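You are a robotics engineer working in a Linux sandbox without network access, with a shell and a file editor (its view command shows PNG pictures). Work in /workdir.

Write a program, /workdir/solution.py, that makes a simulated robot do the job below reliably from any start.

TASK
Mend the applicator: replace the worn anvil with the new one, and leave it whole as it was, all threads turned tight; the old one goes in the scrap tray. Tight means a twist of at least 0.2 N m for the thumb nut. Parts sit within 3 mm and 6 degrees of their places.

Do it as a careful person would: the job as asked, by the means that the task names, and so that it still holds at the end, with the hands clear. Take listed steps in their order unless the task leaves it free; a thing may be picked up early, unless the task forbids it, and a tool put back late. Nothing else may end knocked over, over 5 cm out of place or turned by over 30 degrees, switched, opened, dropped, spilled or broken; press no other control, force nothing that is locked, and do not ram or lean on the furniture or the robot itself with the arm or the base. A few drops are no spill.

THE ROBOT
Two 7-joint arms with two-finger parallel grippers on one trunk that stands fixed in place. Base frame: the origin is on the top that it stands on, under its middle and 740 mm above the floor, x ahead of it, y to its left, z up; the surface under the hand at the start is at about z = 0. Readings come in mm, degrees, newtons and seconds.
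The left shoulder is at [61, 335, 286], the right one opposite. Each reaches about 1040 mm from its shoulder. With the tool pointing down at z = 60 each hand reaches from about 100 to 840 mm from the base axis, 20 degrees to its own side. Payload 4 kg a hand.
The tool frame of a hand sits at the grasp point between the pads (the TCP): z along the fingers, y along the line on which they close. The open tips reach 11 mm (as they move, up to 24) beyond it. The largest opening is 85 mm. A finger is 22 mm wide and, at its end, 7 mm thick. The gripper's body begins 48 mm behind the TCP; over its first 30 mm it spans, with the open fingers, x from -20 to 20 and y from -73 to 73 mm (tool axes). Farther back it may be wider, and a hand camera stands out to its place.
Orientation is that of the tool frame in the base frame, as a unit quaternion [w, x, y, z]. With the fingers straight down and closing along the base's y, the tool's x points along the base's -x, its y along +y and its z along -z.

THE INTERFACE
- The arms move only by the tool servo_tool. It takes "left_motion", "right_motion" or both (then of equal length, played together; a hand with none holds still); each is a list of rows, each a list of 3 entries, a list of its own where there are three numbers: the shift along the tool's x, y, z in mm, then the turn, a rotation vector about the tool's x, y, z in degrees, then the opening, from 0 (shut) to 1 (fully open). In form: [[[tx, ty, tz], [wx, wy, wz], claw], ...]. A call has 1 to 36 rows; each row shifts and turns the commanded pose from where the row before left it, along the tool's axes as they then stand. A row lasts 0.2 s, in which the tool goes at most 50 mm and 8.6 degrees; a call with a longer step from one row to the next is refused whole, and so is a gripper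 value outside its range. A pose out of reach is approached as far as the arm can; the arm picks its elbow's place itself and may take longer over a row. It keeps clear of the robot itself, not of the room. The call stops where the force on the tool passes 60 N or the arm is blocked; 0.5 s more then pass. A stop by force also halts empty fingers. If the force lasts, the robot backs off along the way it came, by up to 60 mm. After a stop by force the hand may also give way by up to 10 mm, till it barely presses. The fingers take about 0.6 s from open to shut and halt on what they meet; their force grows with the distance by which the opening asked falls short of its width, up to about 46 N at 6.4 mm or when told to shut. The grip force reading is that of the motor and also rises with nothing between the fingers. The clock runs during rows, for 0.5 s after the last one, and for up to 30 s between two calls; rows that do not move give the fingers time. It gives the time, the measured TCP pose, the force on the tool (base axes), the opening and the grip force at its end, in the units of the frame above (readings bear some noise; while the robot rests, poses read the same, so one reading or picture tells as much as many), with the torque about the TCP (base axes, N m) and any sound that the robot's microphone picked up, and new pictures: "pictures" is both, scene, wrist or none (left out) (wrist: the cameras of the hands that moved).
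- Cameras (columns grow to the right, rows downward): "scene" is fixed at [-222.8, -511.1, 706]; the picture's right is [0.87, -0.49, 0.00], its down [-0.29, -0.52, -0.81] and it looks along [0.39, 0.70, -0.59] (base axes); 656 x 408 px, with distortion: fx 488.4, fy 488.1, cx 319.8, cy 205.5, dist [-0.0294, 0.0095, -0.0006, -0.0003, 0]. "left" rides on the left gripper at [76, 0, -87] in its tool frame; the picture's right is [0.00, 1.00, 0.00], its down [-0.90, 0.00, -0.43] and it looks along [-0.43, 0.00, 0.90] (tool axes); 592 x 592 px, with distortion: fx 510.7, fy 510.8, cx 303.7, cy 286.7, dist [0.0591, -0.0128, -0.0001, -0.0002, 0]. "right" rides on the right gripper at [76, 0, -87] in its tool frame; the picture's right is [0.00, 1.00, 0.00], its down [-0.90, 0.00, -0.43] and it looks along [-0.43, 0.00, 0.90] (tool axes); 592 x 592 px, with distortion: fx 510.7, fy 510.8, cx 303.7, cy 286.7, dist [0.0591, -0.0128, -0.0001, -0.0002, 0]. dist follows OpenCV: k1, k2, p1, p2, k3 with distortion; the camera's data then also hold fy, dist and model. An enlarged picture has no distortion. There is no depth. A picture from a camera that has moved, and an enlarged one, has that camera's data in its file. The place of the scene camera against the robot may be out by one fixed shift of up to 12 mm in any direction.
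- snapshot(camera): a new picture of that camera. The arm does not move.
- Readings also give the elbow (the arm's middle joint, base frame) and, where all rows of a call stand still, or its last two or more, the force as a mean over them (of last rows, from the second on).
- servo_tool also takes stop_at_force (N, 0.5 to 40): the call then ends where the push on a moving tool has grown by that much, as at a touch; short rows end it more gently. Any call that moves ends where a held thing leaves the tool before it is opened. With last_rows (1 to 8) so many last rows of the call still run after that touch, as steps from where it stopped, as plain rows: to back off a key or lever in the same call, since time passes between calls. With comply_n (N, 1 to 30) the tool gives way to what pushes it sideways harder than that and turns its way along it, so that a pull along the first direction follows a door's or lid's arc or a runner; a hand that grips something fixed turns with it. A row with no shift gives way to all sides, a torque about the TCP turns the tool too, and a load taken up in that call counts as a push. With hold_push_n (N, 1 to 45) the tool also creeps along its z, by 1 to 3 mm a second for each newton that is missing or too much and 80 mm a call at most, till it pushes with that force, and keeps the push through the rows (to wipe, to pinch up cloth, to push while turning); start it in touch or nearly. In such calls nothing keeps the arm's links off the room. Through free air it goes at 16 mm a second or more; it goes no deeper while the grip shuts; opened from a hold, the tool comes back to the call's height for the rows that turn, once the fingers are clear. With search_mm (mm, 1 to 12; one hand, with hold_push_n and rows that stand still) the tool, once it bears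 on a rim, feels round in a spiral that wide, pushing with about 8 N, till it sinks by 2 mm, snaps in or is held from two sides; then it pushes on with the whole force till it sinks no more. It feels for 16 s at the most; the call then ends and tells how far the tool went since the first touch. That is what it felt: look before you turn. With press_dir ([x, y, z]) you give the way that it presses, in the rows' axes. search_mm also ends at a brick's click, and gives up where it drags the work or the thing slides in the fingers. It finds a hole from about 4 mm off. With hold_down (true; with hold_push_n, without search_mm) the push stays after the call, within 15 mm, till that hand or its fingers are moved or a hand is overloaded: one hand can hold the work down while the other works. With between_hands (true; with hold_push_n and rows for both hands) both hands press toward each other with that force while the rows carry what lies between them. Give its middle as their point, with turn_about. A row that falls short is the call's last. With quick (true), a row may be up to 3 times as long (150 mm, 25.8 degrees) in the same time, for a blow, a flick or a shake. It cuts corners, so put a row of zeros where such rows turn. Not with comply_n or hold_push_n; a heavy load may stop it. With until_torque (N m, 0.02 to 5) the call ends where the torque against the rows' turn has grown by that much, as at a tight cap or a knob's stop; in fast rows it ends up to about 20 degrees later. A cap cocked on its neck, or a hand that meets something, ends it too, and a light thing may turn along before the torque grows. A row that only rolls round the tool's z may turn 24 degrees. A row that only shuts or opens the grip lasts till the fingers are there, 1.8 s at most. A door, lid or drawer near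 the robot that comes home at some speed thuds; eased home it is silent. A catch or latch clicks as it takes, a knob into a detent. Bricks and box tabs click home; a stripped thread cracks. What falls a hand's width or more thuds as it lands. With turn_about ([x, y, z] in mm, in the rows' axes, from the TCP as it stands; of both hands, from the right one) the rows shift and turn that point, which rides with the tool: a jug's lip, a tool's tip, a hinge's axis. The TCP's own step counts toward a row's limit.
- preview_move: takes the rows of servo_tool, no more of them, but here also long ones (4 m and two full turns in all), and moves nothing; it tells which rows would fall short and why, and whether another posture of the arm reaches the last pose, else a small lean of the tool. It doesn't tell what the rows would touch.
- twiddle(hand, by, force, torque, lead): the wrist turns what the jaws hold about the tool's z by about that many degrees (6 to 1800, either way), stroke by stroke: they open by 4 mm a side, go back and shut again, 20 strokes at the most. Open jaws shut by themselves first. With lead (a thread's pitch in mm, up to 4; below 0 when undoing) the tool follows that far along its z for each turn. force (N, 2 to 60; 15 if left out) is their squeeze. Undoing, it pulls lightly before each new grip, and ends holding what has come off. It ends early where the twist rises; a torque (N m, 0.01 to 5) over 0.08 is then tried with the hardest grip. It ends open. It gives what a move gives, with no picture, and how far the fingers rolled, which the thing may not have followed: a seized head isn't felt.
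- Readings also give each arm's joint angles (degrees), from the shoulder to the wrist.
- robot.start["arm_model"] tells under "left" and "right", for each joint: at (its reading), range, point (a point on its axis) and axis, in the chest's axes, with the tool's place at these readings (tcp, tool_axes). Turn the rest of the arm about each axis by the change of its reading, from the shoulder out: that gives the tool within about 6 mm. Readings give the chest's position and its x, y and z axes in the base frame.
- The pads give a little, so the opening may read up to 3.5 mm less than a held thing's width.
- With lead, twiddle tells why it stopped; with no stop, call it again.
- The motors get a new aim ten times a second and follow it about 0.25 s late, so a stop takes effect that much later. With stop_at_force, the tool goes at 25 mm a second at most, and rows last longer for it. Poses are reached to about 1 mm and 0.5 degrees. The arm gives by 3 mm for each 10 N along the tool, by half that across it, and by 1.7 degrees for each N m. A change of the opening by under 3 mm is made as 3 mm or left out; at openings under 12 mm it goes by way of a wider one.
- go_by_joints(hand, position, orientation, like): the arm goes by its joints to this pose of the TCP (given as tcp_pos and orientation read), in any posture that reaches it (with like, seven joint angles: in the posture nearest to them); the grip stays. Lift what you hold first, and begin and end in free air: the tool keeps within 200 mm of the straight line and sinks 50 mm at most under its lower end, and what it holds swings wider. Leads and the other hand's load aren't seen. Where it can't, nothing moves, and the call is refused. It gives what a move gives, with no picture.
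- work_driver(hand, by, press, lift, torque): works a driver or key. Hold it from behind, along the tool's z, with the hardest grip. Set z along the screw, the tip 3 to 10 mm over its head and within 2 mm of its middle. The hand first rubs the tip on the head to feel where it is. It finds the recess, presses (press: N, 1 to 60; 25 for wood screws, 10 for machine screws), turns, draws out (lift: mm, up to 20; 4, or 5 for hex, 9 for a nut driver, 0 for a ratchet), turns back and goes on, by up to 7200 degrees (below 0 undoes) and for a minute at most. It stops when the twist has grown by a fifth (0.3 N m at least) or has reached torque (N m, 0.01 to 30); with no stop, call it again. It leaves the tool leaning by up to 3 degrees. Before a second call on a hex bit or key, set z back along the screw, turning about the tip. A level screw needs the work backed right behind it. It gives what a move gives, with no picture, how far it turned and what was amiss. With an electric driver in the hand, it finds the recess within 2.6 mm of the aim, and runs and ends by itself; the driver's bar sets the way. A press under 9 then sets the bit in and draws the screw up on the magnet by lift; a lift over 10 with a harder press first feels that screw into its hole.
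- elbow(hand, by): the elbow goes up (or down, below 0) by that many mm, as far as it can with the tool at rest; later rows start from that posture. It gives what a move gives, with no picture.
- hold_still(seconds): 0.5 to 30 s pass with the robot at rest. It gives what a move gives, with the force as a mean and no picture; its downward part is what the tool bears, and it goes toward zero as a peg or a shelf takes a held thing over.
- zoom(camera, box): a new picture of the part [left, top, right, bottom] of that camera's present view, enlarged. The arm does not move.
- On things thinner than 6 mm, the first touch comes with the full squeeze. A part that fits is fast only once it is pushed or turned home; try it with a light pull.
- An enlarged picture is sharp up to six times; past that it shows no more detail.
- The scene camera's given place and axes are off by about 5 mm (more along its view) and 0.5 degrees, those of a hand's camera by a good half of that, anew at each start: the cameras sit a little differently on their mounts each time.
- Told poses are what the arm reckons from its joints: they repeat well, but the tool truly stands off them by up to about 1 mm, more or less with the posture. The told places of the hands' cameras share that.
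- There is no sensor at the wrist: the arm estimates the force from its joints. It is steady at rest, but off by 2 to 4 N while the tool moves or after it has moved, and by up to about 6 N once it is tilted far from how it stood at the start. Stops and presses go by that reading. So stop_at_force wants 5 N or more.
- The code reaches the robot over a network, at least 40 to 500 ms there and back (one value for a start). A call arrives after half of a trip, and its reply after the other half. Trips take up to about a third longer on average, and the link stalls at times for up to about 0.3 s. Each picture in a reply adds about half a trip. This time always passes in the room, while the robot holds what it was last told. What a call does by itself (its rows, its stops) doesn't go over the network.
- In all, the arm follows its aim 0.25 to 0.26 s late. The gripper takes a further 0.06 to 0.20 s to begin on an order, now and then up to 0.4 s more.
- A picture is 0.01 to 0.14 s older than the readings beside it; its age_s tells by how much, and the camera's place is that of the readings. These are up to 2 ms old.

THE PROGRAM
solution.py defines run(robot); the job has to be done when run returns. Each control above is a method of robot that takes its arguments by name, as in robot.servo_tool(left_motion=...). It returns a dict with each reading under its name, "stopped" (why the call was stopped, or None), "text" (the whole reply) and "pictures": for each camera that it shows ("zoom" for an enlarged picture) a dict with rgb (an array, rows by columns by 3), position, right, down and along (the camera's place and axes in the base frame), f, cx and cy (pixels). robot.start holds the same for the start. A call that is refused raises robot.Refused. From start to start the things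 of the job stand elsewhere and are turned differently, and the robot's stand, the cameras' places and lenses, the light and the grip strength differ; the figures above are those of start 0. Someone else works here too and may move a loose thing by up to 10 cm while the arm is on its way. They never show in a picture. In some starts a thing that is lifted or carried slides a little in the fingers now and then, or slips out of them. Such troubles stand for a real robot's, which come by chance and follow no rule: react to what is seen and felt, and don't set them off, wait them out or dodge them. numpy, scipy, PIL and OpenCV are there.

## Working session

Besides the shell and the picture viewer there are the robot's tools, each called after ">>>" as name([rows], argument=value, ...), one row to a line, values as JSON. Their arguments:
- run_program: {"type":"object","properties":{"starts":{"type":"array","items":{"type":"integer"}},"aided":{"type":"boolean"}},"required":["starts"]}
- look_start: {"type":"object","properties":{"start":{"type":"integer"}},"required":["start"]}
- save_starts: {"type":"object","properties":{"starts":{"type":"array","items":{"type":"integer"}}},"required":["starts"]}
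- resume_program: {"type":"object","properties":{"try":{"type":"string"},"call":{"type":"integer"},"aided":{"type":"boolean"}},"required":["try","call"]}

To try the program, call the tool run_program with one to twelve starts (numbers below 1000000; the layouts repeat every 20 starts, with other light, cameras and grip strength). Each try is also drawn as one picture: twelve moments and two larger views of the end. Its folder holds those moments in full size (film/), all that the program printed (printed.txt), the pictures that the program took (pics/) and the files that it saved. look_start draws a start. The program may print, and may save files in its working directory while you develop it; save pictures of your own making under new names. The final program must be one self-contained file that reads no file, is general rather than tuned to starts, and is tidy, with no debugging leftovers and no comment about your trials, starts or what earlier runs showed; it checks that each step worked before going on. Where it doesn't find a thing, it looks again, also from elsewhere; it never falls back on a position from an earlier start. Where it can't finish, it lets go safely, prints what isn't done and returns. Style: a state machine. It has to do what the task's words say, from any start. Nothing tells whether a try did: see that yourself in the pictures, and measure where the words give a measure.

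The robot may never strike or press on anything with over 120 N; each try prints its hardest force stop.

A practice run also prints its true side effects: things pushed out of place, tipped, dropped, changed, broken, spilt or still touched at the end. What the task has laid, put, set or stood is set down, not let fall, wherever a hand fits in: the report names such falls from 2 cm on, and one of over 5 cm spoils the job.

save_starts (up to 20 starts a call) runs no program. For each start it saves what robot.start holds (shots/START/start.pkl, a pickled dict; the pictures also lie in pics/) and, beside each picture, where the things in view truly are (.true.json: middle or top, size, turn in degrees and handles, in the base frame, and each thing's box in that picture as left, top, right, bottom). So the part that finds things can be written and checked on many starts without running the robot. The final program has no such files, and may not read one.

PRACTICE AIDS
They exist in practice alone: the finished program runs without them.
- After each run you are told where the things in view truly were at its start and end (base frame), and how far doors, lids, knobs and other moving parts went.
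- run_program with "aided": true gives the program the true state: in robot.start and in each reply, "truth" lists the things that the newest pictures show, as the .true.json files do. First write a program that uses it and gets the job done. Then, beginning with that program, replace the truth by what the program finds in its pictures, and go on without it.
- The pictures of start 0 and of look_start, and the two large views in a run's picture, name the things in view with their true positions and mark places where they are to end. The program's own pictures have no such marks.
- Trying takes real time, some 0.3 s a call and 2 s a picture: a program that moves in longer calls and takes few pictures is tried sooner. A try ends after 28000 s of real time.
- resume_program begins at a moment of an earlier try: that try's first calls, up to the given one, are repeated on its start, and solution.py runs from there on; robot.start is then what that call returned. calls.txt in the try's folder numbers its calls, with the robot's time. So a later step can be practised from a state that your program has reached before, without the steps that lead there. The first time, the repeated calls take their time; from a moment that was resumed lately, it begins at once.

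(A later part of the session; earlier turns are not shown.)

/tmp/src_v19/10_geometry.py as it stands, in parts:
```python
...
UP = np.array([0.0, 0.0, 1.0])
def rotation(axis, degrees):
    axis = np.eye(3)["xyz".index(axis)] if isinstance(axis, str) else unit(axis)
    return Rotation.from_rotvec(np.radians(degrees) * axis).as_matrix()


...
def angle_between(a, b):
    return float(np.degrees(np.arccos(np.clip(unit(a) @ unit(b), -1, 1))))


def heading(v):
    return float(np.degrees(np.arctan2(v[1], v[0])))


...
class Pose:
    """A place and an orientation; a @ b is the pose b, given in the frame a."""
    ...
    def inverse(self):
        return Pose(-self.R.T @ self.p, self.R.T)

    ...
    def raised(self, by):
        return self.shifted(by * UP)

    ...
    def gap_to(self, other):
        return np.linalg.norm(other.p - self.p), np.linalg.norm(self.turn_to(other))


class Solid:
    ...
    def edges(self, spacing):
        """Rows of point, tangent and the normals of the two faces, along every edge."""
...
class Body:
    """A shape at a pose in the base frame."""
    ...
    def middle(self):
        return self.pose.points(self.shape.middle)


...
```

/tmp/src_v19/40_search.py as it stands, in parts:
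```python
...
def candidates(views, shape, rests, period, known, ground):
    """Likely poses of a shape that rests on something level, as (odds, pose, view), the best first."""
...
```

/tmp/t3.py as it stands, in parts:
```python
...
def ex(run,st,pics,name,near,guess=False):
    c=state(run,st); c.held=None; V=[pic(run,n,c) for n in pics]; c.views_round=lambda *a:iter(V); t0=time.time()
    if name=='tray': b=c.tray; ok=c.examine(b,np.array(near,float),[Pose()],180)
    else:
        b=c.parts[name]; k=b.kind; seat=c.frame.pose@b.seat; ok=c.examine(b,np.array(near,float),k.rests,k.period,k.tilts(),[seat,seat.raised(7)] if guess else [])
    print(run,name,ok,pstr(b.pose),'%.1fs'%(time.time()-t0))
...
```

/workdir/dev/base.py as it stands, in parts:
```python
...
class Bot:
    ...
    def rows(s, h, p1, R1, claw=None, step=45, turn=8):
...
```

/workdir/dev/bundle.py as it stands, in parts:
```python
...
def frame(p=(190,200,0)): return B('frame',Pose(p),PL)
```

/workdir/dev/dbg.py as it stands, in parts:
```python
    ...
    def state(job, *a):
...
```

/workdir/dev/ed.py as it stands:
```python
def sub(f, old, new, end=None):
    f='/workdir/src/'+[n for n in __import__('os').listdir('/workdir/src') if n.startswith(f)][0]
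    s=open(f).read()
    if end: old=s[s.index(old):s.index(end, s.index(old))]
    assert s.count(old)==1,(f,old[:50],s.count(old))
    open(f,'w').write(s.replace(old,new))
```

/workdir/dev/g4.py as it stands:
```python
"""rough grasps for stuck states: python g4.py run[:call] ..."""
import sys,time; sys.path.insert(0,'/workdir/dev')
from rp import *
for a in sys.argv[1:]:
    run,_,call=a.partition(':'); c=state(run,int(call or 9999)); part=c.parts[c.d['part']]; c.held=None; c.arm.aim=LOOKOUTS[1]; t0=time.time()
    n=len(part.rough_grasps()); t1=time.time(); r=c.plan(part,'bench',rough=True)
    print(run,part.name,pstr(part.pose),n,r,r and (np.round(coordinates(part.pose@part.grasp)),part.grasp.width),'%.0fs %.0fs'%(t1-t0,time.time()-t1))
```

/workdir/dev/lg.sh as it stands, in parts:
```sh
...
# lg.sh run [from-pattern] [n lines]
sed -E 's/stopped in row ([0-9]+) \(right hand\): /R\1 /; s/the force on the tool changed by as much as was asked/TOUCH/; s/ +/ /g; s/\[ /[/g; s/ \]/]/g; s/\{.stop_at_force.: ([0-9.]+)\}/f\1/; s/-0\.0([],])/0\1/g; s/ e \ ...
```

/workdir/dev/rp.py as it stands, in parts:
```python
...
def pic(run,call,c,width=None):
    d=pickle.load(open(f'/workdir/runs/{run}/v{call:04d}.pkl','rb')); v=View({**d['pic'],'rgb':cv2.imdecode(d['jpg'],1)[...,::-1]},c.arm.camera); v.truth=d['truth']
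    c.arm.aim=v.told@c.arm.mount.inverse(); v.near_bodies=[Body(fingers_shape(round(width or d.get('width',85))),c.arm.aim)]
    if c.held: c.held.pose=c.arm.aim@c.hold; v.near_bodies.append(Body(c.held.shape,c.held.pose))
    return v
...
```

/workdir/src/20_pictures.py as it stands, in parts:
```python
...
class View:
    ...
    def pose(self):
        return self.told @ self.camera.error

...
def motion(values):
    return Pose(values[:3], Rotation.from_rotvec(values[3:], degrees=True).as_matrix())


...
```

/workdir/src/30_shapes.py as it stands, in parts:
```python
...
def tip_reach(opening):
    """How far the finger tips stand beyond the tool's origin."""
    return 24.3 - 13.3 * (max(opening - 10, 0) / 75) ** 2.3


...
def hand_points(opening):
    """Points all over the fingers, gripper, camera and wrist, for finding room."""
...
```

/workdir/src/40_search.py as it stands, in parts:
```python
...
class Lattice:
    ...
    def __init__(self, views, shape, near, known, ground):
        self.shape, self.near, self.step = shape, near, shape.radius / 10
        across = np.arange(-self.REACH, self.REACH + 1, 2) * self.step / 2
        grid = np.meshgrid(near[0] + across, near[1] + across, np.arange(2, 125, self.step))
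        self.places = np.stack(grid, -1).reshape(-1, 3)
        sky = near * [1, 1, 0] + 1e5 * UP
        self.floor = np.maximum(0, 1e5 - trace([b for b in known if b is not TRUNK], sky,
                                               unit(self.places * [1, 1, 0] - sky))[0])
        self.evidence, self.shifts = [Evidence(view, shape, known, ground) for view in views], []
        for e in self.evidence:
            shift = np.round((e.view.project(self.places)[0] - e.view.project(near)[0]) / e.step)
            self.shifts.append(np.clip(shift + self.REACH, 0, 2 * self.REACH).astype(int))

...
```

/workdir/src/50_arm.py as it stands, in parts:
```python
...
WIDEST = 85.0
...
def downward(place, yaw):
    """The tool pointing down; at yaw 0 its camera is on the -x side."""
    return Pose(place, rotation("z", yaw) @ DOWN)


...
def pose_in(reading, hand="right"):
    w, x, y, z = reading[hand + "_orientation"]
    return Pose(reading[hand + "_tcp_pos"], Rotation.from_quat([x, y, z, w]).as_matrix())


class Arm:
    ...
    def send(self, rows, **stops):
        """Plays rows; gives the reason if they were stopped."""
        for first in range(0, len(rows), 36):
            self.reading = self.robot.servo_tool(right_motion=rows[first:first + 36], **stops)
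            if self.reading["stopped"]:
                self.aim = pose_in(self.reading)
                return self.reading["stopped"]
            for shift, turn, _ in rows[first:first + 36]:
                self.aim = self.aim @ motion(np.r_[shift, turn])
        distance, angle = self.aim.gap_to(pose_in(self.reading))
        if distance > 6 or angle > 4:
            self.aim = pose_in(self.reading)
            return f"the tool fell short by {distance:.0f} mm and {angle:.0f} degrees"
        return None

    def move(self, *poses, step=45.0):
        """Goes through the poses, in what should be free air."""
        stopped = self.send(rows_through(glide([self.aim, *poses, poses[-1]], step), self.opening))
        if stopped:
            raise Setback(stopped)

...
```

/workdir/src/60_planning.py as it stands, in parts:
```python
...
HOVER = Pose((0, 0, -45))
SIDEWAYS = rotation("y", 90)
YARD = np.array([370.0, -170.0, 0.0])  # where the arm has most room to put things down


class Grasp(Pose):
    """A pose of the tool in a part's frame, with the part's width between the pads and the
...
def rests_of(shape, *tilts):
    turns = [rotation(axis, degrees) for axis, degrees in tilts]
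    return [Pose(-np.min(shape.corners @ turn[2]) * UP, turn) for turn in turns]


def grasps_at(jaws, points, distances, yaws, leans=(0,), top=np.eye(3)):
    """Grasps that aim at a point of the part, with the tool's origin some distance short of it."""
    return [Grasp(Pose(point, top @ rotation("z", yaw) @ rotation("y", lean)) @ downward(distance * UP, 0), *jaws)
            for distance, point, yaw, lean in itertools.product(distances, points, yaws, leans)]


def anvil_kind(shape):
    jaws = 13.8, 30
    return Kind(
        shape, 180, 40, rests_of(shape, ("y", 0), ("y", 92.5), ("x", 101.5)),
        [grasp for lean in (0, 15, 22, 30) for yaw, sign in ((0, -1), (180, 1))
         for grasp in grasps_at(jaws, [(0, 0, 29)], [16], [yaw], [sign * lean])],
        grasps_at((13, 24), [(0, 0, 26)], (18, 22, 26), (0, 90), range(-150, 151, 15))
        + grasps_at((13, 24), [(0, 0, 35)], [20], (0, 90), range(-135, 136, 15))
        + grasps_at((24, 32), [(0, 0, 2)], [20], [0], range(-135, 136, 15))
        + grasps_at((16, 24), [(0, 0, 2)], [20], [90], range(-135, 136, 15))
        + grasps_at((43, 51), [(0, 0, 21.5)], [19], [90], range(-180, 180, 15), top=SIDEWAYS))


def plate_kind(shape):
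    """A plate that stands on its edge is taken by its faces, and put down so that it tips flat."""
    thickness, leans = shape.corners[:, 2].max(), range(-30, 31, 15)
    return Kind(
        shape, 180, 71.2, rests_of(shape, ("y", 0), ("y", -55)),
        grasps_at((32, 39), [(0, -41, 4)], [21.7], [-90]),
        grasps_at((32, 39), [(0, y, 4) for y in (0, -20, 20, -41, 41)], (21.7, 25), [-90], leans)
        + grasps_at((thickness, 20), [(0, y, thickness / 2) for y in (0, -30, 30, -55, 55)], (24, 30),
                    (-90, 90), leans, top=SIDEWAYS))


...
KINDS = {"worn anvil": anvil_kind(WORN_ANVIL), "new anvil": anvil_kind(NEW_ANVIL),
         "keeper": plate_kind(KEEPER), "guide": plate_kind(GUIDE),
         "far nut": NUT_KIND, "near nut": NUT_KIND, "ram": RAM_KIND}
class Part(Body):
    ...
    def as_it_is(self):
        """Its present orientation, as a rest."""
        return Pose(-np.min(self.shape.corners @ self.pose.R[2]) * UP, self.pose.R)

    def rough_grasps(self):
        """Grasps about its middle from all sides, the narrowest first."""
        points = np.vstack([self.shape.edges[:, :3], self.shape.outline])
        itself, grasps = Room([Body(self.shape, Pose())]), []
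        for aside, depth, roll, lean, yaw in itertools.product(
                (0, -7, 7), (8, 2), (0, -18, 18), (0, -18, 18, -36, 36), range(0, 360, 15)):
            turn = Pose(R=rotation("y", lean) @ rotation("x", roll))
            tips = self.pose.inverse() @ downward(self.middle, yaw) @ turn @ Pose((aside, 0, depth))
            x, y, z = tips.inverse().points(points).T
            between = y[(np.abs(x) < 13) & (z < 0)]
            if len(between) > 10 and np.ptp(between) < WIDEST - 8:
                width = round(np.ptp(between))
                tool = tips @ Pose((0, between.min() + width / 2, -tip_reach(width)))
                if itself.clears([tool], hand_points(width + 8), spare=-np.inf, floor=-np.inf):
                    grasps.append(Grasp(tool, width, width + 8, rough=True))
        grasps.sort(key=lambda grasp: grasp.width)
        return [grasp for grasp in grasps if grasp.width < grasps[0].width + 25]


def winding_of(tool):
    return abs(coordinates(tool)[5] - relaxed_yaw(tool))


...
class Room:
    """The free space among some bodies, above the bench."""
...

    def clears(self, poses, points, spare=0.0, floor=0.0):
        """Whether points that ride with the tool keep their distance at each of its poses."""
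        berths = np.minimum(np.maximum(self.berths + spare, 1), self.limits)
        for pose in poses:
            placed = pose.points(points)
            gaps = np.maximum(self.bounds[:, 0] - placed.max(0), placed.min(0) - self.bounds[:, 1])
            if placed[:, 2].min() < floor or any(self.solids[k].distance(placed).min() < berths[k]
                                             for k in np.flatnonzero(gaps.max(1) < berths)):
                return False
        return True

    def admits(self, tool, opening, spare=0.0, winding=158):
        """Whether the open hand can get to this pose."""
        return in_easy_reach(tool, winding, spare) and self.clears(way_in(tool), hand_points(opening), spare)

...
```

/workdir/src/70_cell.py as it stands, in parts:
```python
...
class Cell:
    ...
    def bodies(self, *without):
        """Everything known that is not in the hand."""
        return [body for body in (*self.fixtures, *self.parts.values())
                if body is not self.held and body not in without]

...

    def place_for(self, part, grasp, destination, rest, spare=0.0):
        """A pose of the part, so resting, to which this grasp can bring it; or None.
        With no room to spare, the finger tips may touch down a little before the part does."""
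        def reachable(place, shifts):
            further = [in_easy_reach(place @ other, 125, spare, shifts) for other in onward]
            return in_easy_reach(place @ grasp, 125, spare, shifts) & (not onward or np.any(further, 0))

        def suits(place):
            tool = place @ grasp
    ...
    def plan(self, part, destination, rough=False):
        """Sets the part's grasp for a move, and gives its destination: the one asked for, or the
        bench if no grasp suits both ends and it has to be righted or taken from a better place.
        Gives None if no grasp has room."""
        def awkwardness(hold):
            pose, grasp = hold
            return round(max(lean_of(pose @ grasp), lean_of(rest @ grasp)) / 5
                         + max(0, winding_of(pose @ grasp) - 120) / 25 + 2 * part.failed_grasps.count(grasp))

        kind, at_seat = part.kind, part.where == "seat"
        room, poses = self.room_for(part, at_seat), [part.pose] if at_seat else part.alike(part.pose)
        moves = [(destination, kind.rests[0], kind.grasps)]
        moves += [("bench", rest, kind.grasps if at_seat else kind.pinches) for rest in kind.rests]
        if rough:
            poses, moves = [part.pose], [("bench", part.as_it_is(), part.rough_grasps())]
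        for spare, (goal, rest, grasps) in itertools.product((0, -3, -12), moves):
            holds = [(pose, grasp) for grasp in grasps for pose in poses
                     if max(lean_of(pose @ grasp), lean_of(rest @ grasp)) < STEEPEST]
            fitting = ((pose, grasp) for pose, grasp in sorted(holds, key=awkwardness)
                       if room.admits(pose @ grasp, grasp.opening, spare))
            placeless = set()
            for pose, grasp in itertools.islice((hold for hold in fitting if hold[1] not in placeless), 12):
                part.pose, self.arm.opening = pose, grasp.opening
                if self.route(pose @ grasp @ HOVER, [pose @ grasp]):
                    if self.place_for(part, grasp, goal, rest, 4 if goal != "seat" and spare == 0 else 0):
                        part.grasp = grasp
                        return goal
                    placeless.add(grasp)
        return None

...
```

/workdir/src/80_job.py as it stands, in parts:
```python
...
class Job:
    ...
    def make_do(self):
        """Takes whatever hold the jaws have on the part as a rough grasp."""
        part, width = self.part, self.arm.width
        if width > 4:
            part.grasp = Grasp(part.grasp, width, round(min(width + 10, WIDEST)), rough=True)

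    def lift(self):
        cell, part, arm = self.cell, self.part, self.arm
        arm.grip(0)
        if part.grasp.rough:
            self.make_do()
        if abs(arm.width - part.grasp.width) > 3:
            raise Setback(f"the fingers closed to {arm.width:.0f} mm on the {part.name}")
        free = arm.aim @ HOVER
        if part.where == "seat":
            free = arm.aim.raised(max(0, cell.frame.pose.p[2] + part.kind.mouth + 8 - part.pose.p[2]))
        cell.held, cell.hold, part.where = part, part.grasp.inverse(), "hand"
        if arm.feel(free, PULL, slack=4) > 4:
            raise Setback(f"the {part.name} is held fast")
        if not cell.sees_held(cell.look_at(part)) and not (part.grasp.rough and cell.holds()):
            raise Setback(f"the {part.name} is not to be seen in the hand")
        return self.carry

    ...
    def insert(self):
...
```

View /workdir/pics/m.png

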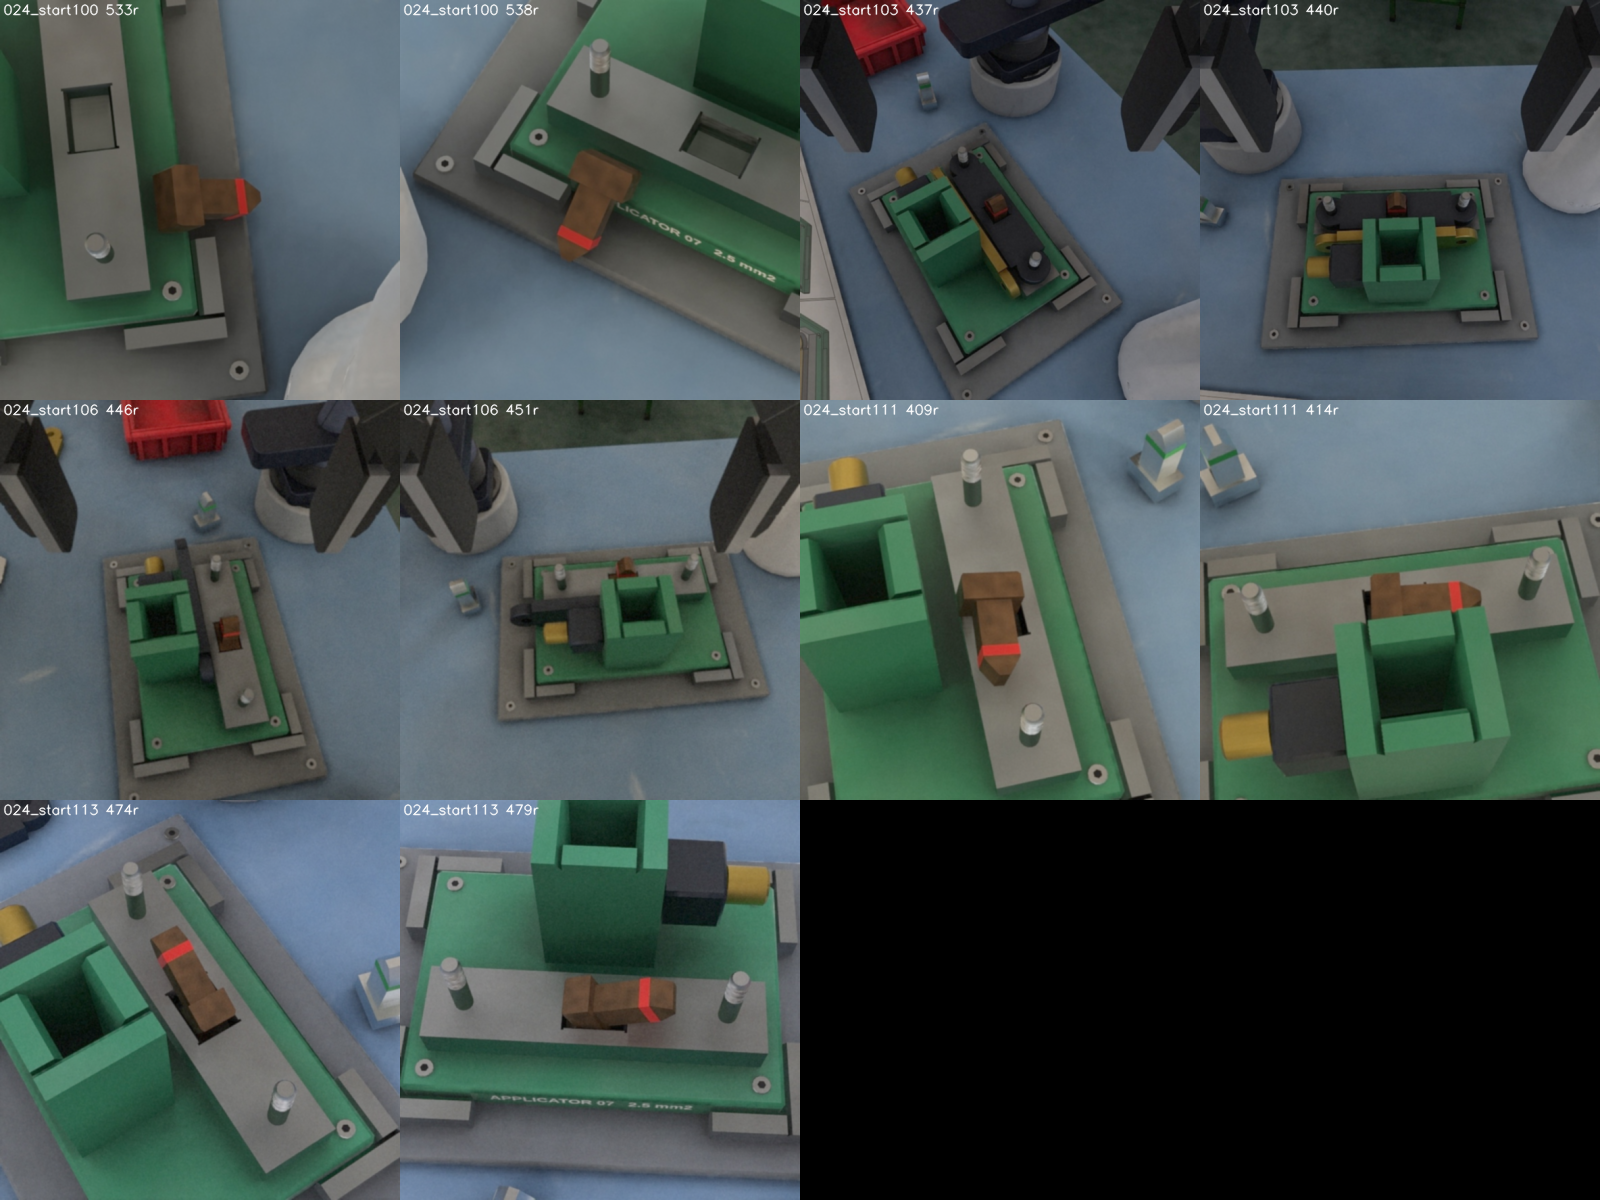

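```bash
cd /workdir; f(){ grep -m1 -B$3 "$2" runs/024_start$1/log.txt | sed -E 's/stopped in row ([0-9]+) \(right hand\): /R\1 /; s/the force on the tool changed by as much as was asked.*/TOUCH/; s/ +/ /g; s/\[ /[/g; s/ e \[[^]]*\]//; s/\{.stop_at_force.: ([0-9.]+)\}/f\1/' | cut -c1-210; echo; }; f 114 "SETBACK unscrew" 5; f 118 "SETBACK carry the tool" 8; f 109 "fingers closed to 0" 14; f 108 "SETBACK approach" 16;  f 117 "SETBACK approach" 6
```

```text
 #257 t533 servo12 [166.6 253.5 98.5 -0.1 0.1 -222.9] F [-0.9 -0.3 -0.6] Tz 0.09 w 32.8 0.0 j [102 56 50 71 -42 71 -96] 
 #258 t536 servo12 [167. 253.4 98.7 0.1 0.1 -102.7] F [0.4 -1.4 2.7] Tz 0.06 w 25.6 20.2 j [91 50 24 71 -20 63 12] 
 #259 t538 servo2 f10 [167. 253.4 98.7 0.1 0.1 -102.7] F [0.9 2.4 -8.1] Tz 0.10 w 25.6 19.6 j [91 50 24 71 -20 63 12] 
 #260 t542 servo12 [167.3 252.6 104.1 0.1 0.1 -222.9] F [0. -0.2 0.4] Tz 0.05 w 32.8 0.1 j [102 56 50 71 -42 71 -96] 
 #261 t545 servo12 [167.2 253.4 105.4 0.5 0.1 -102.2] F [-0.1 3. 0.2] Tz 0.13 w 26.0 17.3 j [91 50 24 71 -21 63 12] 
!! SETBACK unscrew the tool fell short by 6 mm and 1 degrees

 #391 t794 servo10 f15 [194.1 253. 126.5 -14.6 7. -87.2] F [-6. -1. -3.1] Tz -0.08 w 9.9 40.1 j [74 63 -6 38 2 96 16] 
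 #392 zoom [67, 132, 526, 591]
 fit KEEPER sup 0.38 moved [0.49, -0.4, 0.45] [0.05, 0.23, 0.5] -> [196.7 191.8 96.4] yaw -5.33 tilt [-56.8 -1.3]
 fit KEEPER sup 0.50 moved [1.43, -0.41, 2.69] [0.08, 2.94, 0.64] -> [196.4 192.1 94. ] yaw -24.20 tilt [-56.8 -1.1]
== carry keeper -> bench (call 392, real 1711)
 TRUE [191.0, 192.0, 94.0] 0.0 100 mine [191.4 192. 94.6]
 #395 t799 servo13 [174.4 59.4 161.5 -10.2 37.2 -98.2] F [-2.2 -2.1 0.4] Tz 0.11 w 9.9 39.5 j [49 43 -11 85 -18 82 30] 
 #396 t802 servo13 [503.4 -150.8 99.4 -10.1 37.2 -98.2] F [-2.9 -0.5 -1.9] Tz 0.30 w 9.9 40.0 j [19 65 -2 48 -2 105 61] 
!! SETBACK carry the tool fell short by 7 mm and 1 degrees

== approach keeper -> seat (call 310, real 1342)
 TRUE [466.0, -210.0, 5.0] -15.0 0 mine [465.5 -209.8 5.2]
 #312 t554 servo13 [395.3 -152.8 142.5 0.2 0. -82.3] F [-1.3 1.5 0.8] Tz -0.14 w 38.9 0.1 j [35 22 10 114 -5 45 76] 
 #313 t556 servo7 [456.7 -249. 70.5 -0.1 0.2 -104.8] F [-1.3 0. 1.8] Tz 0.04 w 38.9 0.1 j [21 33 14 113 -13 36 76] 
 #314 zoom [41, 0, 564, 523]
 fit KEEPER sup 0.81 moved [0.17, -0.18, -0.15] [0.01, -0.0, 0.0] -> [465.7 -209.9 0.1] yaw -14.98 tilt [-0. -0.]
 agree 0.98
== take keeper -> seat (call 314, real 1350)
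 TRUE [466.0, -210.0, 5.0] -15.0 0 mine [465.7 -210. 5.1]
 #315 t557 servo3 [455.1 -248.7 53.7 -0.1 0.2 -104.8] F [-0.4 0.4 4. ] Tz 0.28 w 38.9 0.2 j [21 35 13 114 -14 33 77] 
 #316 t559 servo6 f12 [455.3 -248.8 25.5 -0. 0.3 -104.8] F [0. 0.1 3.3] Tz 0.17 w 38.9 0.0 j [19 39 11 115 -15 28 78] 
== lift keeper -> seat (call 316, real 1353)
 TRUE [466.0, -210.0, 5.0] -15.0 0 mine [465.7 -210. 5.1]
 #317 t560 servo1 [455.3 -248.7 25.7 -0. 0.3 -104.8] F [-0.2 0. 3.2] Tz 0.17 w 0.0 39.0 j [19 39 11 115 -15 28 78] 
!! SETBACK lift the fingers closed to 0 mm on the keeper

 agree 0.96
 fit GUIDE sup 0.27 moved [-2.72, -2.62, 1.42] [0.01, 0.0, -2.76] -> [388.1 -304.1 14.5] yaw 93.23 tilt [2.7 -46.9]
 fit GUIDE sup 0.29 moved [1.32, 4.34, 0.63] [-0.0, 0.01, -3.96] -> [385.8 -297. 13.7] yaw -87.95 tilt [-1.7 46.9]
 agree 0.78
 fit GUIDE sup 0.12 moved [3.86, 0.79, 0.04] [-0.0, 0.0, 15.55] -> [400.8 -300.4 13.1] yaw -104.44 tilt [11.7 45.5]
 fit GUIDE sup 0.11 moved [1.15, -3.11, 0.45] [0.0, 0.0, 6.99] -> [413.7 -298.1 13.6] yaw 66.99 tilt [-18.3 -43.2]
== choose guide -> seat (call 445, real 1576)
 TRUE [388.0, -299.0, 4.0] -88.0 0 mine [387.4 -299.9 3.8]
== plan guide -> seat (call 445, real 1576)
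 TRUE [388.0, -299.0, 4.0] -88.0 0 mine [387.4 -299.9 3.8]
== approach guide -> seat (call 447, real 1578)
 TRUE [388.0, -299.0, 4.0] -88.0 0 mine [387.4 -299.9 3.8]
 #449 t738 servo13 [351.7 -294.7 114.4 0.1 0.2 -161.9] F [-0.7 0.9 -3. ] Tz 0.13 w 39.3 0.0 j [23 18 21 130 -11 34 24] 
 #450 t740 servo5 [346.5 -301.5 70.5 0.2 0.2 -177.8] F [0. 1.5 -1.4] Tz 0.21 w 39.3 0.0 j [22 24 22 134 -22 24 20] 
 #451 zoom [50, 0, 571, 521]
 fit GUIDE sup 0.08 moved [4.39, -6.46, -0.04] [0.0, -0.0, -6.69] -> [391.8 -306.4 -0.2] yaw -94.68 tilt [0. -0.]
!! SETBACK approach the guide is not where it was

== approach keeper -> seat (call 492, real 1733)
 TRUE [205.0, -50.0, 5.0] 1.0 0 mine [205.4 -51.1 4.5]
 #494 t792 servo13 [182. 24.4 143.3 0. -4.4 -250.4] F [-0.9 1.7 0.2] Tz 0.21 w 38.8 0.0 j [100 23 34 116 -12 44 -130] 
 #495 t794 servo7 [205.5 -10.4 70.2 0. -0.3 -269.4] F [-0.5 2. 0.2] Tz 0.16 w 38.8 0.2 j [88 30 30 124 -28 32 -126] 
 #496 zoom [46, 0, 569, 522]
 fit KEEPER sup 0.03 moved [0.45, 0.34, 0.0] [-0.0, 0.0, -0.65] -> [205.8 -50.7 -0.5] yaw -179.99 tilt [0. 0.]
!! SETBACK approach the keeper is not where it was
```

```bash
cd /workdir/dev; export OMP_NUM_THREADS=1; cp -r ../src /tmp/src_v20; cat > /tmp/e4.py <<'E'
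from ed import sub
sub('50','''        """Plays rows; gives the reason if they were stopped."""
''','''        """Plays rows; gives the reason if they were stopped or fell short."""
        for first in range(0, len(rows), 36):
            self.reading = self.robot.servo_tool(right_motion=rows[first:first + 36], **stops)
            for shift, turn, _ in rows[first:first + 36]:
                self.aim = self.aim @ motion(np.r_[shift, turn])
            distance, angle = self.aim.gap_to(pose_in(self.reading))
            cut_short = self.reading["stopped"] or "out of reach" in self.reading["text"]
            if cut_short:
                self.aim = pose_in(self.reading)
            if self.reading["stopped"]:
                return self.reading["stopped"]
            if "leant on" in self.reading["text"] and not self.touching:
                self.touching = True
                return "the arm has touched something"
            self.touching = "leant on" in self.reading["text"]
            if max(distance / 6, angle / 4) > (1 if cut_short else 2.5):
                return f"the tool fell short by {distance:.0f} mm and {angle:.0f} degrees"
        return None

''',end='''    def move(self''')
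sub('50','''            if "leant on" in self.reading["text"] and not self.touching:
                self.touching = True
                return "the arm has touched something"
            self.touching = "leant on" in self.reading["text"]
''','')
sub('60','''    def rough_grasps(self):''','''    def rough_grasps(self, room):
        """Yields grasps from all sides that just have room; first those that are narrow, deep and
        near the middle."""
        points = np.vstack([self.shape.edges[:, :3], self.shape.outline])
        length = self.pose.R[:, np.ptp(points, 0).argmax()]
        reach, ranked = int(self.shape.radius / 7), []
        for roll, lean, yaw in itertools.product(LEANS, LEANS, np.arange(0, 360, 15) + heading(length)):
            turn = Pose(R=rotation("y", lean) @ rotation("x", roll))
            facing = self.pose.inverse() @ downward(self.middle, yaw) @ turn
            x, y, z = facing.inverse().points(points).T
            for aside, depth in itertools.product(7 * np.arange(-reach, reach + 1), (5, 11, 20)):
                under = np.abs(x - aside) < 12
                tips = z.min(where=under, initial=np.inf) + depth
                between = y[under & (z < tips)]
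                if len(between) > 20 and 6 < np.ptp(between) < WIDEST - 6:
                    width = round(np.ptp(between))
                    tool = facing @ Pose((aside, between.min() + width / 2, tips - tip_reach(width)))
                    doubt = width + abs(aside) + (abs(lean) + abs(roll)) / 3 + 100 / depth
                    ranked.append((doubt, Grasp(tool, width, width + 5, rough=True)))
        itself = Room([Body(self.shape, self.pose)])
        for _, grasp in sorted(ranked, key=lambda entry: entry[0]):
            tool = self.pose @ grasp
            if room.admits(tool, grasp.opening, -12) and itself.clears([tool], hand_points(grasp.opening), -12):
                yield grasp


''',end='''def winding_of''')
sub('60','''SIDEWAYS = rotation("y", 90)
''','''SIDEWAYS = rotation("y", 90)
LEANS = (0, -17, 17, -34, 34)
''')
sub('60','spare=0.0, floor=0.0):','spare=0.0):')
sub('60','placed[:, 2].min() < floor or any(','placed[:, 2].min() < 0 or any(')
sub('60','rests_of(shape, ("y", 0), ("y", -55)),','rests_of(shape, ("y", 0), ("y", -55), ("y", -90)),')
sub('70','''            poses, moves = [part.pose], [("bench", part.as_it_is(), part.rough_grasps())]
''','''            grasps = list(itertools.islice(part.rough_grasps(room), 12))
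            poses, moves = [part.pose], [("bench", part.as_it_is(), [grasp]) for grasp in grasps]
''')
sub('80','''        if part.grasp.rough:
            self.make_do()
''','''        if part.where == "bench" and (part.grasp.rough or abs(arm.width - part.grasp.width) > 3):
            self.make_do()
''')
sub('80','''rough=True)

    def lift''','''rough=True)
            self.destination = "bench"

    def lift''')
E
PYTHONPATH=. python /tmp/e4.py; sed -i 's/n=len(part.rough_grasps()); /n=0; /' g4.py; cat > /tmp/t8.py <<'E'
import sys; sys.path.insert(0,'/workdir/dev')
from rp import *
for n in ('worn anvil','keeper','guide','far nut','ram'):
    k=KINDS[n]; R=Room([Body(k.shape,Pose((0,0,500)))]); bad=[]
    for i,g in enumerate(k.pinches):
        P=hand_points(g.width+4); 
        fine=np.vstack([P]+[ [(x,s*(g.width/2+2),tip_reach(g.width)-z) for x in range(-11,12,2) for z in range(0,38,2) for s in (-1,1)]])
        d=min(s.distance((Pose((0,0,500))@g).points(fine)).min() for s in R.solids)
        if d<0: bad.append((i,g.width,round(angle_between(g.R[:,2],-UP)),round(d,1)))
    print(n,len(k.pinches),len(bad),[tuple(map(float,b)) for b in bad][:40])
E
python /tmp/t8.py | sed 's/\.0//g'; python g4.py 023_start80 023_start87 023_start97 023_start99 023_start86 023_start88 023_start83 024_start103 024_start111 024_start113
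```

```text
worn anvil 226 18 [(0, 13, 150, -3.5), (1, 13, 135, -3.5), (2, 13, 120, -1.6), (18, 13, 120, -1.6), (19, 13, 135, -3.5), (20, 13, 150, -3.5), (42, 13, 150, -3.5), (43, 13, 135, -3.5), (44, 13, 120, -1.6), (60, 13, 120, -1.6), (61, 13, 135, -3.5), (62, 13, 150, -3.5), (84, 13, 150, -3.5), (85, 13, 135, -3.5), (86, 13, 120, -1.6), (102, 13, 120, -1.6), (103, 13, 135, -3.5), (104, 13, 150, -3.5)]
keeper 150 0 []
guide 150 0 []
far nut 114 0 []
ram 132 0 []
023_start80 far nut [189.65 183.62  71.34] yaw -20.39 tilt [-19.96 -53.71] 0 bench (array([187., 172.,  97.,   0.,  -0.,  40.]), 27) 0s 1s
023_start87 guide [122.54  29.97  26.76] yaw -146.05 tilt [-25.75   2.72] 0 bench (array([  89.,   50.,   65.,   -0.,    0., -122.]), 17) 0s 3s
023_start97 near nut [125.27   8.4   12.9 ] yaw 13.21 tilt [-13.1   55.78] 0 bench (array([ 123.,   19.,   39.,   -0.,    0., -152.]), 26) 0s 1s
023_start99 far nut [ 251.45 -192.23   13.07] yaw 21.40 tilt [-20.91  53.34] 0 bench (array([ 252., -181.,   29.,   -2.,   17.,    6.]), 26) 0s 1s
023_start86 ram [319.98  71.19  86.42] yaw 171.23 tilt [-33.95   5.51] 0 bench (array([309.,  73.,  95.,  -0.,  -0.,  -9.]), 26) 0s 2s
023_start88 ram [201.91 -18.    54.56] yaw 84.56 tilt [ -4.97 -56.34] 0 bench (array([197., -73., 100.,  -0.,  -0.,  -5.]), 9) 0s 1s
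023_start83 ram [130.88 -55.69  47.53] yaw 90.67 tilt [  1.32 -56.52] 0 bench (array([ 150., -111.,   93.,   -0.,   17., -179.]), 10) 0s 2s
024_start103 guide [144.61 148.88  39.  ] yaw 56.20 tilt [-57.29  -0.5 ] 0 bench (array([ 159.,  215.,   63.,  -17.,   29., -150.]), 18) 0s 7s
024_start111 worn anvil [169.34 140.39  46.45] yaw 6.60 tilt [ 4.26 57.1 ] 0 bench (array([164., 142.,  75.,  16.,  -6., -19.]), 20) 0s 1s
024_start113 worn anvil [118.42 156.95  36.72] yaw -2.30 tilt [ -0.36 -51.49] 0 bench (array([112., 138.,  73.,  -0., -17., -90.]), 17) 0s 1s
```

```bash
cd /workdir/dev; export OMP_NUM_THREADS=1; cat > /tmp/e5.py <<'E'
from ed import sub
sub('60','''        """Yields grasps from all sides''','''        """Yields grasps from all sides that just have room; first those that are deep, upright and
        near the middle. The part has to be widest a little behind the finger tips."""
        points = np.vstack([self.shape.edges[:, :3], self.shape.outline])
        length = self.pose.R[:, np.ptp(points, 0).argmax()]
        reach, ranked = int(self.shape.radius / 7), []
        for roll, lean, yaw in itertools.product(LEANS, LEANS, np.arange(0, 360, 15) + heading(length)):
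            turn = Pose(R=rotation("y", lean) @ rotation("x", roll))
            facing = self.pose.inverse() @ downward(self.middle, yaw) @ turn
            x, y, z = facing.inverse().points(points).T
            for aside, depth in itertools.product(7 * np.arange(-reach, reach + 1), (5, 8, 13, 20)):
                under = np.abs(x - aside) < 12
                tips = z.min(where=under, initial=np.inf) + depth
                between, behind = y[under & (z < tips)], y[under & (z < tips - 3)]
                if len(behind) > 15 and max(6, np.ptp(between) - 0.7) < np.ptp(behind) < WIDEST - 7:
                    width, centre = round(np.ptp(between)), (between.min() + between.max()) / 2
                    tool = facing @ Pose((aside, centre, tips - tip_reach(width)))
                    doubt = np.hypot(aside, centre) + (width + abs(lean) + abs(roll)) / 3 + 150 / depth
                    ranked.append((doubt, Grasp(tool, width, width + 5, rough=True)))
''',end='''        itself = Room(''')
sub('60','''        grasps_at((13, 24), [(0, 0, 26)], (18, 22, 26), (0, 90), range(-150, 151, 15))
''','''        grasps_at((13, 24), [(0, 0, 26)], (18, 22, 26), [0], range(-105, 106, 15))
        + grasps_at((13, 24), [(0, 0, 26)], (18, 22, 26), [90], range(-150, 151, 15))
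''')
E
PYTHONPATH=. python /tmp/e5.py; python g4.py 023_start80 023_start87 023_start97 023_start99 023_start86 023_start88 023_start83 024_start103 024_start111 024_start113 024_start100
grep -n "zoom\|^==" ../runs/024_start106/log.txt | sed -n '/search keeper/,$p' | head -14 | cut -c1-80
```

```text
023_start80 far nut [189.65 183.62  71.34] yaw -20.39 tilt [-19.96 -53.71] 0 bench (array([ 187.,  172.,   96.,   -7.,   15., -155.]), 29) 0s 2s
023_start87 guide [122.54  29.97  26.76] yaw -146.05 tilt [-25.75   2.72] 0 bench (array([ 126.,   33.,   42.,   -8.,   15., -242.]), 34) 0s 2s
023_start97 near nut [125.27   8.4   12.9 ] yaw 13.21 tilt [-13.1   55.78] 0 bench (array([123.,  19.,  37.,  -0.,   0.,  13.]), 21) 0s 1s
023_start99 far nut [ 251.45 -192.23   13.07] yaw 21.40 tilt [-20.91  53.34] 0 bench (array([ 252., -181.,   29.,   -2.,   17.,    6.]), 26) 0s 1s
023_start86 ram [319.98  71.19  86.42] yaw 171.23 tilt [-33.95   5.51] 0 bench (array([309.,  73.,  95.,  -0.,  -0.,  -9.]), 26) 0s 2s
023_start88 ram [201.91 -18.    54.56] yaw 84.56 tilt [ -4.97 -56.34] 0 bench (array([198., -67.,  84.,  -0.,  -0., -95.]), 30) 0s 2s
023_start83 ram [130.88 -55.69  47.53] yaw 90.67 tilt [  1.32 -56.52] 0 bench (array([132., -94.,  69., -17.,  -0., -89.]), 30) 0s 2s
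024_start103 guide [144.61 148.88  39.  ] yaw 56.20 tilt [-57.29  -0.5 ] 0 bench (array([145., 200.,  71.,  -9.,  15., -60.]), 24) 0s 7s
024_start111 worn anvil [169.34 140.39  46.45] yaw 6.60 tilt [ 4.26 57.1 ] 0 bench (array([ 170.,  161.,   65.,   -0.,    0., -199.]), 46) 0s 1s
024_start113 worn anvil [118.42 156.95  36.72] yaw -2.30 tilt [ -0.36 -51.49] 0 bench (array([ 105.,  127.,   73.,    0.,   17., -180.]), 11) 0s 1s
024_start100 worn anvil [143.36 235.38  36.44] yaw -0.85 tilt [-47.31  -0.15] 0 bench (array([ 126.,  238.,   54.,   -0.,    0., -195.]), 26) 0s 1s
409:== search keeper -> bench (call 267, real 1303)
414:  #272 zoom [0, 0, 591, 591]
416:  #275 zoom [0, 0, 591, 591]
419:  #279 zoom [0, 0, 591, 591]
422:  #283 zoom [0, 0, 591, 591]
439:== choose keeper -> bench (call 283, real 1338)
441:== plan keeper -> bench (call 283, real 1338)
444:== recover keeper -> bench (call 283, real 1341)
446:== search keeper -> bench (call 283, real 1341)
449:  #286 zoom [0, 0, 591, 591]
451:  #289 zoom [0, 0, 591, 591]
454:  #293 zoom [0, 0, 591, 591]
456:  #296 zoom [0, 0, 591, 591]
459:  #300 zoom [0, 0, 591, 591]
```

```bash
cd /workdir/dev; export OMP_NUM_THREADS=1; cat > /tmp/e6.py <<'E'
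from ed import sub
sub('60','''                    doubt = np.hypot(aside, centre) + (width + abs(lean) + abs(roll)) / 3 + 150 / depth
''','''                    skew = width - np.ptp(np.r_[centre, y[(np.abs(x - aside) < 4) & (z < tips)]])
                    doubt = np.hypot(aside, centre) + 2 * skew + (width + abs(lean) + abs(roll)) / 3 + 150 / depth
''')
sub('60','''            if room.admits(tool, grasp.opening, -12) and itself''','''            if (room.admits(tool, grasp.opening, -12) and itself.clears([tool], hand_points(grasp.opening), -12)
                    and not any(is_near(grasp, failed, 8, 20) for failed in self.failed_grasps if failed)):
                yield grasp


''',end='def winding_of')
sub('10','''

class Solid:''','''

def is_near(pose, other, distance, angle):
    return bool(np.all(np.less(pose.gap_to(other), (distance, angle))))


class Solid:''')
sub('70','''all(distance > 60 or angle > 25 for distance, angle in map(tool.gap_to, refused))''','''not any(is_near(tool, other, 60, 25) for other in refused)''')
sub('80','''        distance, angle = expected.gap_to(part.pose)
        return self.choose if distance > 5 or angle > 8 else self.take''','''        return self.take if is_near(expected, part.pose, 5, 8) else self.choose''')
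sub('80','''                distance, angle = arm.aim.gap_to(tool.raised(above))
                if distance < 0.5 and angle < 0.4:''','''                if is_near(arm.aim, tool.raised(above), 0.5, 0.4):''')
E
PYTHONPATH=. python /tmp/e6.py; python g4.py 024_start103 024_start111 024_start113 023_start87 023_start83
sed -n '409,440p' ../runs/024_start106/log.txt | sed -E 's/ +/ /g; s/ F \[.*//' | cut -c1-130
cat > /tmp/t7.py <<'E'
exec(open('/tmp/t3.py').read().split("if __name__")[0])
c=state('024_start106',270); c.held=None; p=c.parts['keeper']; print(c.frame.pose.p)
for n in (272,275,279,283,286,289,293,296,300):
    print(n,[(round(o,2),P.points(p.shape.middle).round().tolist(),round(angle_between(UP,P.R[2]))) for o,P,_ in candidates([pic('024_start106',n,c)],p.shape,p.kind.rests,180,c.bodies(p),c.ground)[:4]])
E
python /tmp/t7.py
```

```text
024_start103 guide [144.61 148.88  39.  ] yaw 56.20 tilt [-57.29  -0.5 ] 0 bench (array([145., 200.,  71.,  -9.,  15., -60.]), 24) 0s 7s
024_start111 worn anvil [169.34 140.39  46.45] yaw 6.60 tilt [ 4.26 57.1 ] 0 bench (array([170., 161.,  65.,  -0.,   0., -19.]), 46) 0s 2s
024_start113 worn anvil [118.42 156.95  36.72] yaw -2.30 tilt [ -0.36 -51.49] 0 bench (array([ 115.,  115.,   74.,   16.,   -5., -105.]), 16) 0s 4s
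023_start87 guide [122.54  29.97  26.76] yaw -146.05 tilt [-25.75   2.72] 0 bench (array([ 126.,   33.,   42.,   -8.,   15., -242.]), 34) 0s 2s
023_start83 ram [130.88 -55.69  47.53] yaw 90.67 tilt [  1.32 -56.52] 0 bench (array([131., -80.,  70., -34.,  -1., -89.]), 26) 0s 2s
== search keeper -> bench (call 267, real 1303)
 TRUE [118.0, 150.0, 84.0] 0.0 0 mine [201. 53.8 165.2]
 #269 t525 servo13 [153.7 62.1 204.7 0.2 -0. -10.2]
 #270 t527 servo3 [153.6 62. 204.9 0.2 -0. -10.3]
 #271 t528 servo1 [153.5 62. 204.8 0.2 -0. -9.9]
 #272 zoom [0, 0, 591, 591]
 #274 t531 servo6 [ 93. 117.4 217.6 0.2 0.2 -0.5]
 #275 zoom [0, 0, 591, 591]
 #277 t535 servo13 [141.2 157. 215.9 -0. 0.2 -84.9]
 #278 t537 servo5 [ 149.9 164.5 216.2 0.1 0.1 -100.1]
 #279 zoom [0, 0, 591, 591]
 #281 t541 servo13 [ 189.2 112.1 216.5 0. -0. -185.7]
 #282 t542 servo3 [ 189.2 112.2 216.4 0. -0. -185.6]
 #283 zoom [0, 0, 591, 591]
 fit KEEPER sup 0.00 moved [0.0, 0.0, 0.0] [0.0, 0.0, 0.0] -> [-13.8 -36.1 13.1] yaw -144.00 tilt [38. 27.6]
 fit KEEPER sup 0.00 moved [0.0, 0.0, 0.0] [0.0, 0.0, 0.0] -> [ -7.2 -31.3 13.1] yaw 36.00 tilt [-38. -27.6]
 fit KEEPER sup 0.03 moved [0.69, 0.86, -0.02] [-0.0, 0.0, 2.8] -> [-8.7 -2. 13.1] yaw 74.80 tilt [-12.3 -45.3]
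 fit KEEPER sup 0.01 moved [0.6, -0.47, -0.0] [0.0, 0.0, 0.13] -> [ -9.9 -34.2 -0. ] yaw 36.13 tilt [ 0. -0.]
 fit KEEPER sup 0.07 moved [0.34, 1.48, -0.02] [0.0, 0.0, 4.07] -> [-11.1 -9.3 13.1] yaw -103.93 tilt [11.3 45.6]
 fit KEEPER sup 0.00 moved [0.0, 0.0, 0.0] [0.0, 0.0, 0.0] -> [-13.8 -36.1 13.1] yaw -144.00 tilt [38. 27.6]
 fit KEEPER sup 0.00 moved [0.0, 0.0, 0.0] [0.0, 0.0, 0.0] -> [ -7.2 -31.3 13.1] yaw 36.00 tilt [-38. -27.6]
 fit KEEPER sup 0.00 moved [0.0, 0.0, 0.0] [0.0, 0.0, 0.0] -> [-15. -6.8 121.2] yaw 95.30 tilt [52.3 0. ]
 fit KEEPER sup 0.00 moved [0.0, 0.0, 0.0] [0.0, 0.0, 0.0] -> [ -6.2 -8.7 125.1] yaw -109.11 tilt [-48.5 21.6]
 fit KEEPER sup 0.00 moved [0.09, -0.72, 0.89] [-5.49, -1.23, -4.04] -> [ -6.1 -5.8 125.9] yaw -65.38 tilt [-49.6 -20.2]
 fit KEEPER sup 0.00 moved [0.0, 0.0, 0.0] [0.0, 0.0, 0.0] -> [-14.2 -9.5 121.2] yaw 131.30 tilt [42.3 30.8]
 fit KEEPER sup 0.00 moved [0.0, 0.0, 0.0] [0.0, 0.0, 0.0] -> [ -8.2 -2.8 125.1] yaw -25.11 tilt [-26.6 -46. ]
 fit KEEPER sup 0.39 moved [0.12, 2.88, -0.49] [0.61, 3.35, 0.82] -> [-14.2 12.2 107.4] yaw 59.50 tilt [ 44.1 -30.4]
 agree 0.95
 fit KEEPER sup 0.32 moved [0.27, 1.03, -1.14] [-3.47, -0.55, -0.07] -> [ -6. -7.5 124.1] yaw -96.78 tilt [-48.3 20.3]
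 fit KEEPER sup 0.00 moved [0.0, 0.0, 0.0] [0.0, 0.0, 0.0] -> [-13. -11.1 123.1] yaw 60.00 tilt [28.6 49.6]
== choose keeper -> bench (call 283, real 1338)
 TRUE [142.0, 119.0, 40.0] 1.0 90 mine [-10.4 9.6 109.2]
[139.3  150.37   0.85]
272 [(np.float64(0.96), [139.0, 123.0, 41.0], 90), (np.float64(0.6), [141.0, 118.0, 41.0], 55), (np.float64(0.06), [77.0, -88.0, 23.0], 55), (np.float64(0.03), [126.0, -148.0, 23.0], 90)]
275 [(np.float64(1.08), [143.0, 119.0, 41.0], 55), (np.float64(0.48), [140.0, 119.0, 41.0], 90), (np.float64(-0.28), [142.0, 119.0, 30.0], 0)]
279 []
283 [(np.float64(-0.67), [125.0, 68.0, 24.0], 55), (np.float64(-0.67), [85.0, 30.0, 24.0], 90), (np.float64(-0.76), [132.0, 79.0, 13.0], 0)]
286 [(np.float64(0.01), [102.0, -145.0, 30.0], 90), (np.float64(0.01), [105.0, -144.0, 30.0], 55), (np.float64(0.0), [113.0, -149.0, 19.0], 0)]
289 [(np.float64(0.03), [141.0, -126.0, 5.0], 0), (np.float64(0.03), [145.0, -121.0, 16.0], 55), (np.float64(0.03), [145.0, -121.0, 16.0], 90), (np.float64(-0.76), [117.0, 63.0, 24.0], 90)]
293 [(np.float64(-0.15), [139.0, 117.0, 41.0], 90), (np.float64(-0.44), [140.0, 124.0, 41.0], 55), (np.float64(-0.57), [143.0, 131.0, 30.0], 0), (np.float64(-0.8), [114.0, -86.0, 16.0], 55)]
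296 [(np.float64(-0.92), [148.0, -97.0, 16.0], 55), (np.float64(-0.99), [142.0, -102.0, 5.0], 0), (np.float64(-1.21), [132.0, -164.0, 16.0], 90)]
300 [(np.float64(0.91), [139.0, 127.0, 57.0], 90), (np.float64(0.2), [126.0, 126.0, 46.0], 0), (np.float64(0.19), [129.0, 128.0, 57.0], 55)]
```

```bash
cd /workdir/dev; export OMP_NUM_THREADS=1; cat > /tmp/e7.py <<'E'
from ed import sub
sub('60','int(self.shape.radius / 7), []','int(self.shape.radius / 3.5), []')
sub('60','7 * np.arange(-reach, reach + 1), (5, 8, 13, 20)','3.5 * np.arange(-reach, reach + 1), (4.2, 8, 13, 20)')
sub('40','''        across = np.arange(-self.REACH, self.REACH + 1, 2) * self.step / 2
''','''        across = np.arange(-self.REACH, self.REACH + 1, 2) * self.step / 2
        across = across[np.abs(across) < 75]
''')
E
PYTHONPATH=. python /tmp/e7.py; python g4.py 024_start103 024_start111 024_start113 023_start87 023_start83 023_start80 023_start99
cat > /tmp/t7.py <<'E'
exec(open('/tmp/t3.py').read().split("if __name__")[0])
ex('024_start106',270,[275,279,283],'keeper',(139,123,41))
E
python /tmp/t7.py
```

```text
024_start103 guide [144.61 148.88  39.  ] yaw 56.20 tilt [-57.29  -0.5 ] 0 bench (array([145., 196.,  71.,  -9.,  15., -60.]), 23) 0s 13s
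024_start111 worn anvil [169.34 140.39  46.45] yaw 6.60 tilt [ 4.26 57.1 ] 0 bench (array([170., 161.,  65.,  -0.,   0., -19.]), 46) 0s 3s
024_start113 worn anvil [118.42 156.95  36.72] yaw -2.30 tilt [ -0.36 -51.49] 0 bench (array([ 115.,  115.,   74.,   16.,   -5., -105.]), 16) 0s 4s
023_start87 guide [122.54  29.97  26.76] yaw -146.05 tilt [-25.75   2.72] 0 bench (array([ 126.,   33.,   42.,   -8.,   15., -242.]), 34) 0s 4s
023_start83 ram [130.88 -55.69  47.53] yaw 90.67 tilt [  1.32 -56.52] 0 bench (array([132., -90.,  69., -17.,  -0., -89.]), 26) 0s 3s
023_start80 far nut [189.65 183.62  71.34] yaw -20.39 tilt [-19.96 -53.71] 0 bench (array([186., 172.,  95.,   0.,  -0.,  10.]), 28) 0s 3s
023_start99 far nut [ 251.45 -192.23   13.07] yaw 21.40 tilt [-20.91  53.34] 0 bench (array([ 253., -182.,   29.,    3.,   17., -189.]), 28) 0s 2s
      0.55 B [145.91 119.89  40.37] yaw -84.57 tilt [-57.29  -1.1 ]
      0.55 B [135.91 119.7   40.37] yaw -84.57 tilt [57.29  1.1 ]
      0.23 B [139.18 119.41  38.39] yaw -0.23 tilt [-46.94   0.18]
      0.28 B [137.56 119.84  37.63] yaw -179.88 tilt [46.93  0.09]
      0.13 B [138.49  70.18  23.92] yaw 167.57 tilt [ -0.47 -57.29]
024_start106 keeper True [145.91 119.89  40.37] yaw -84.57 tilt [-57.29  -1.1 ] 1.9s
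```

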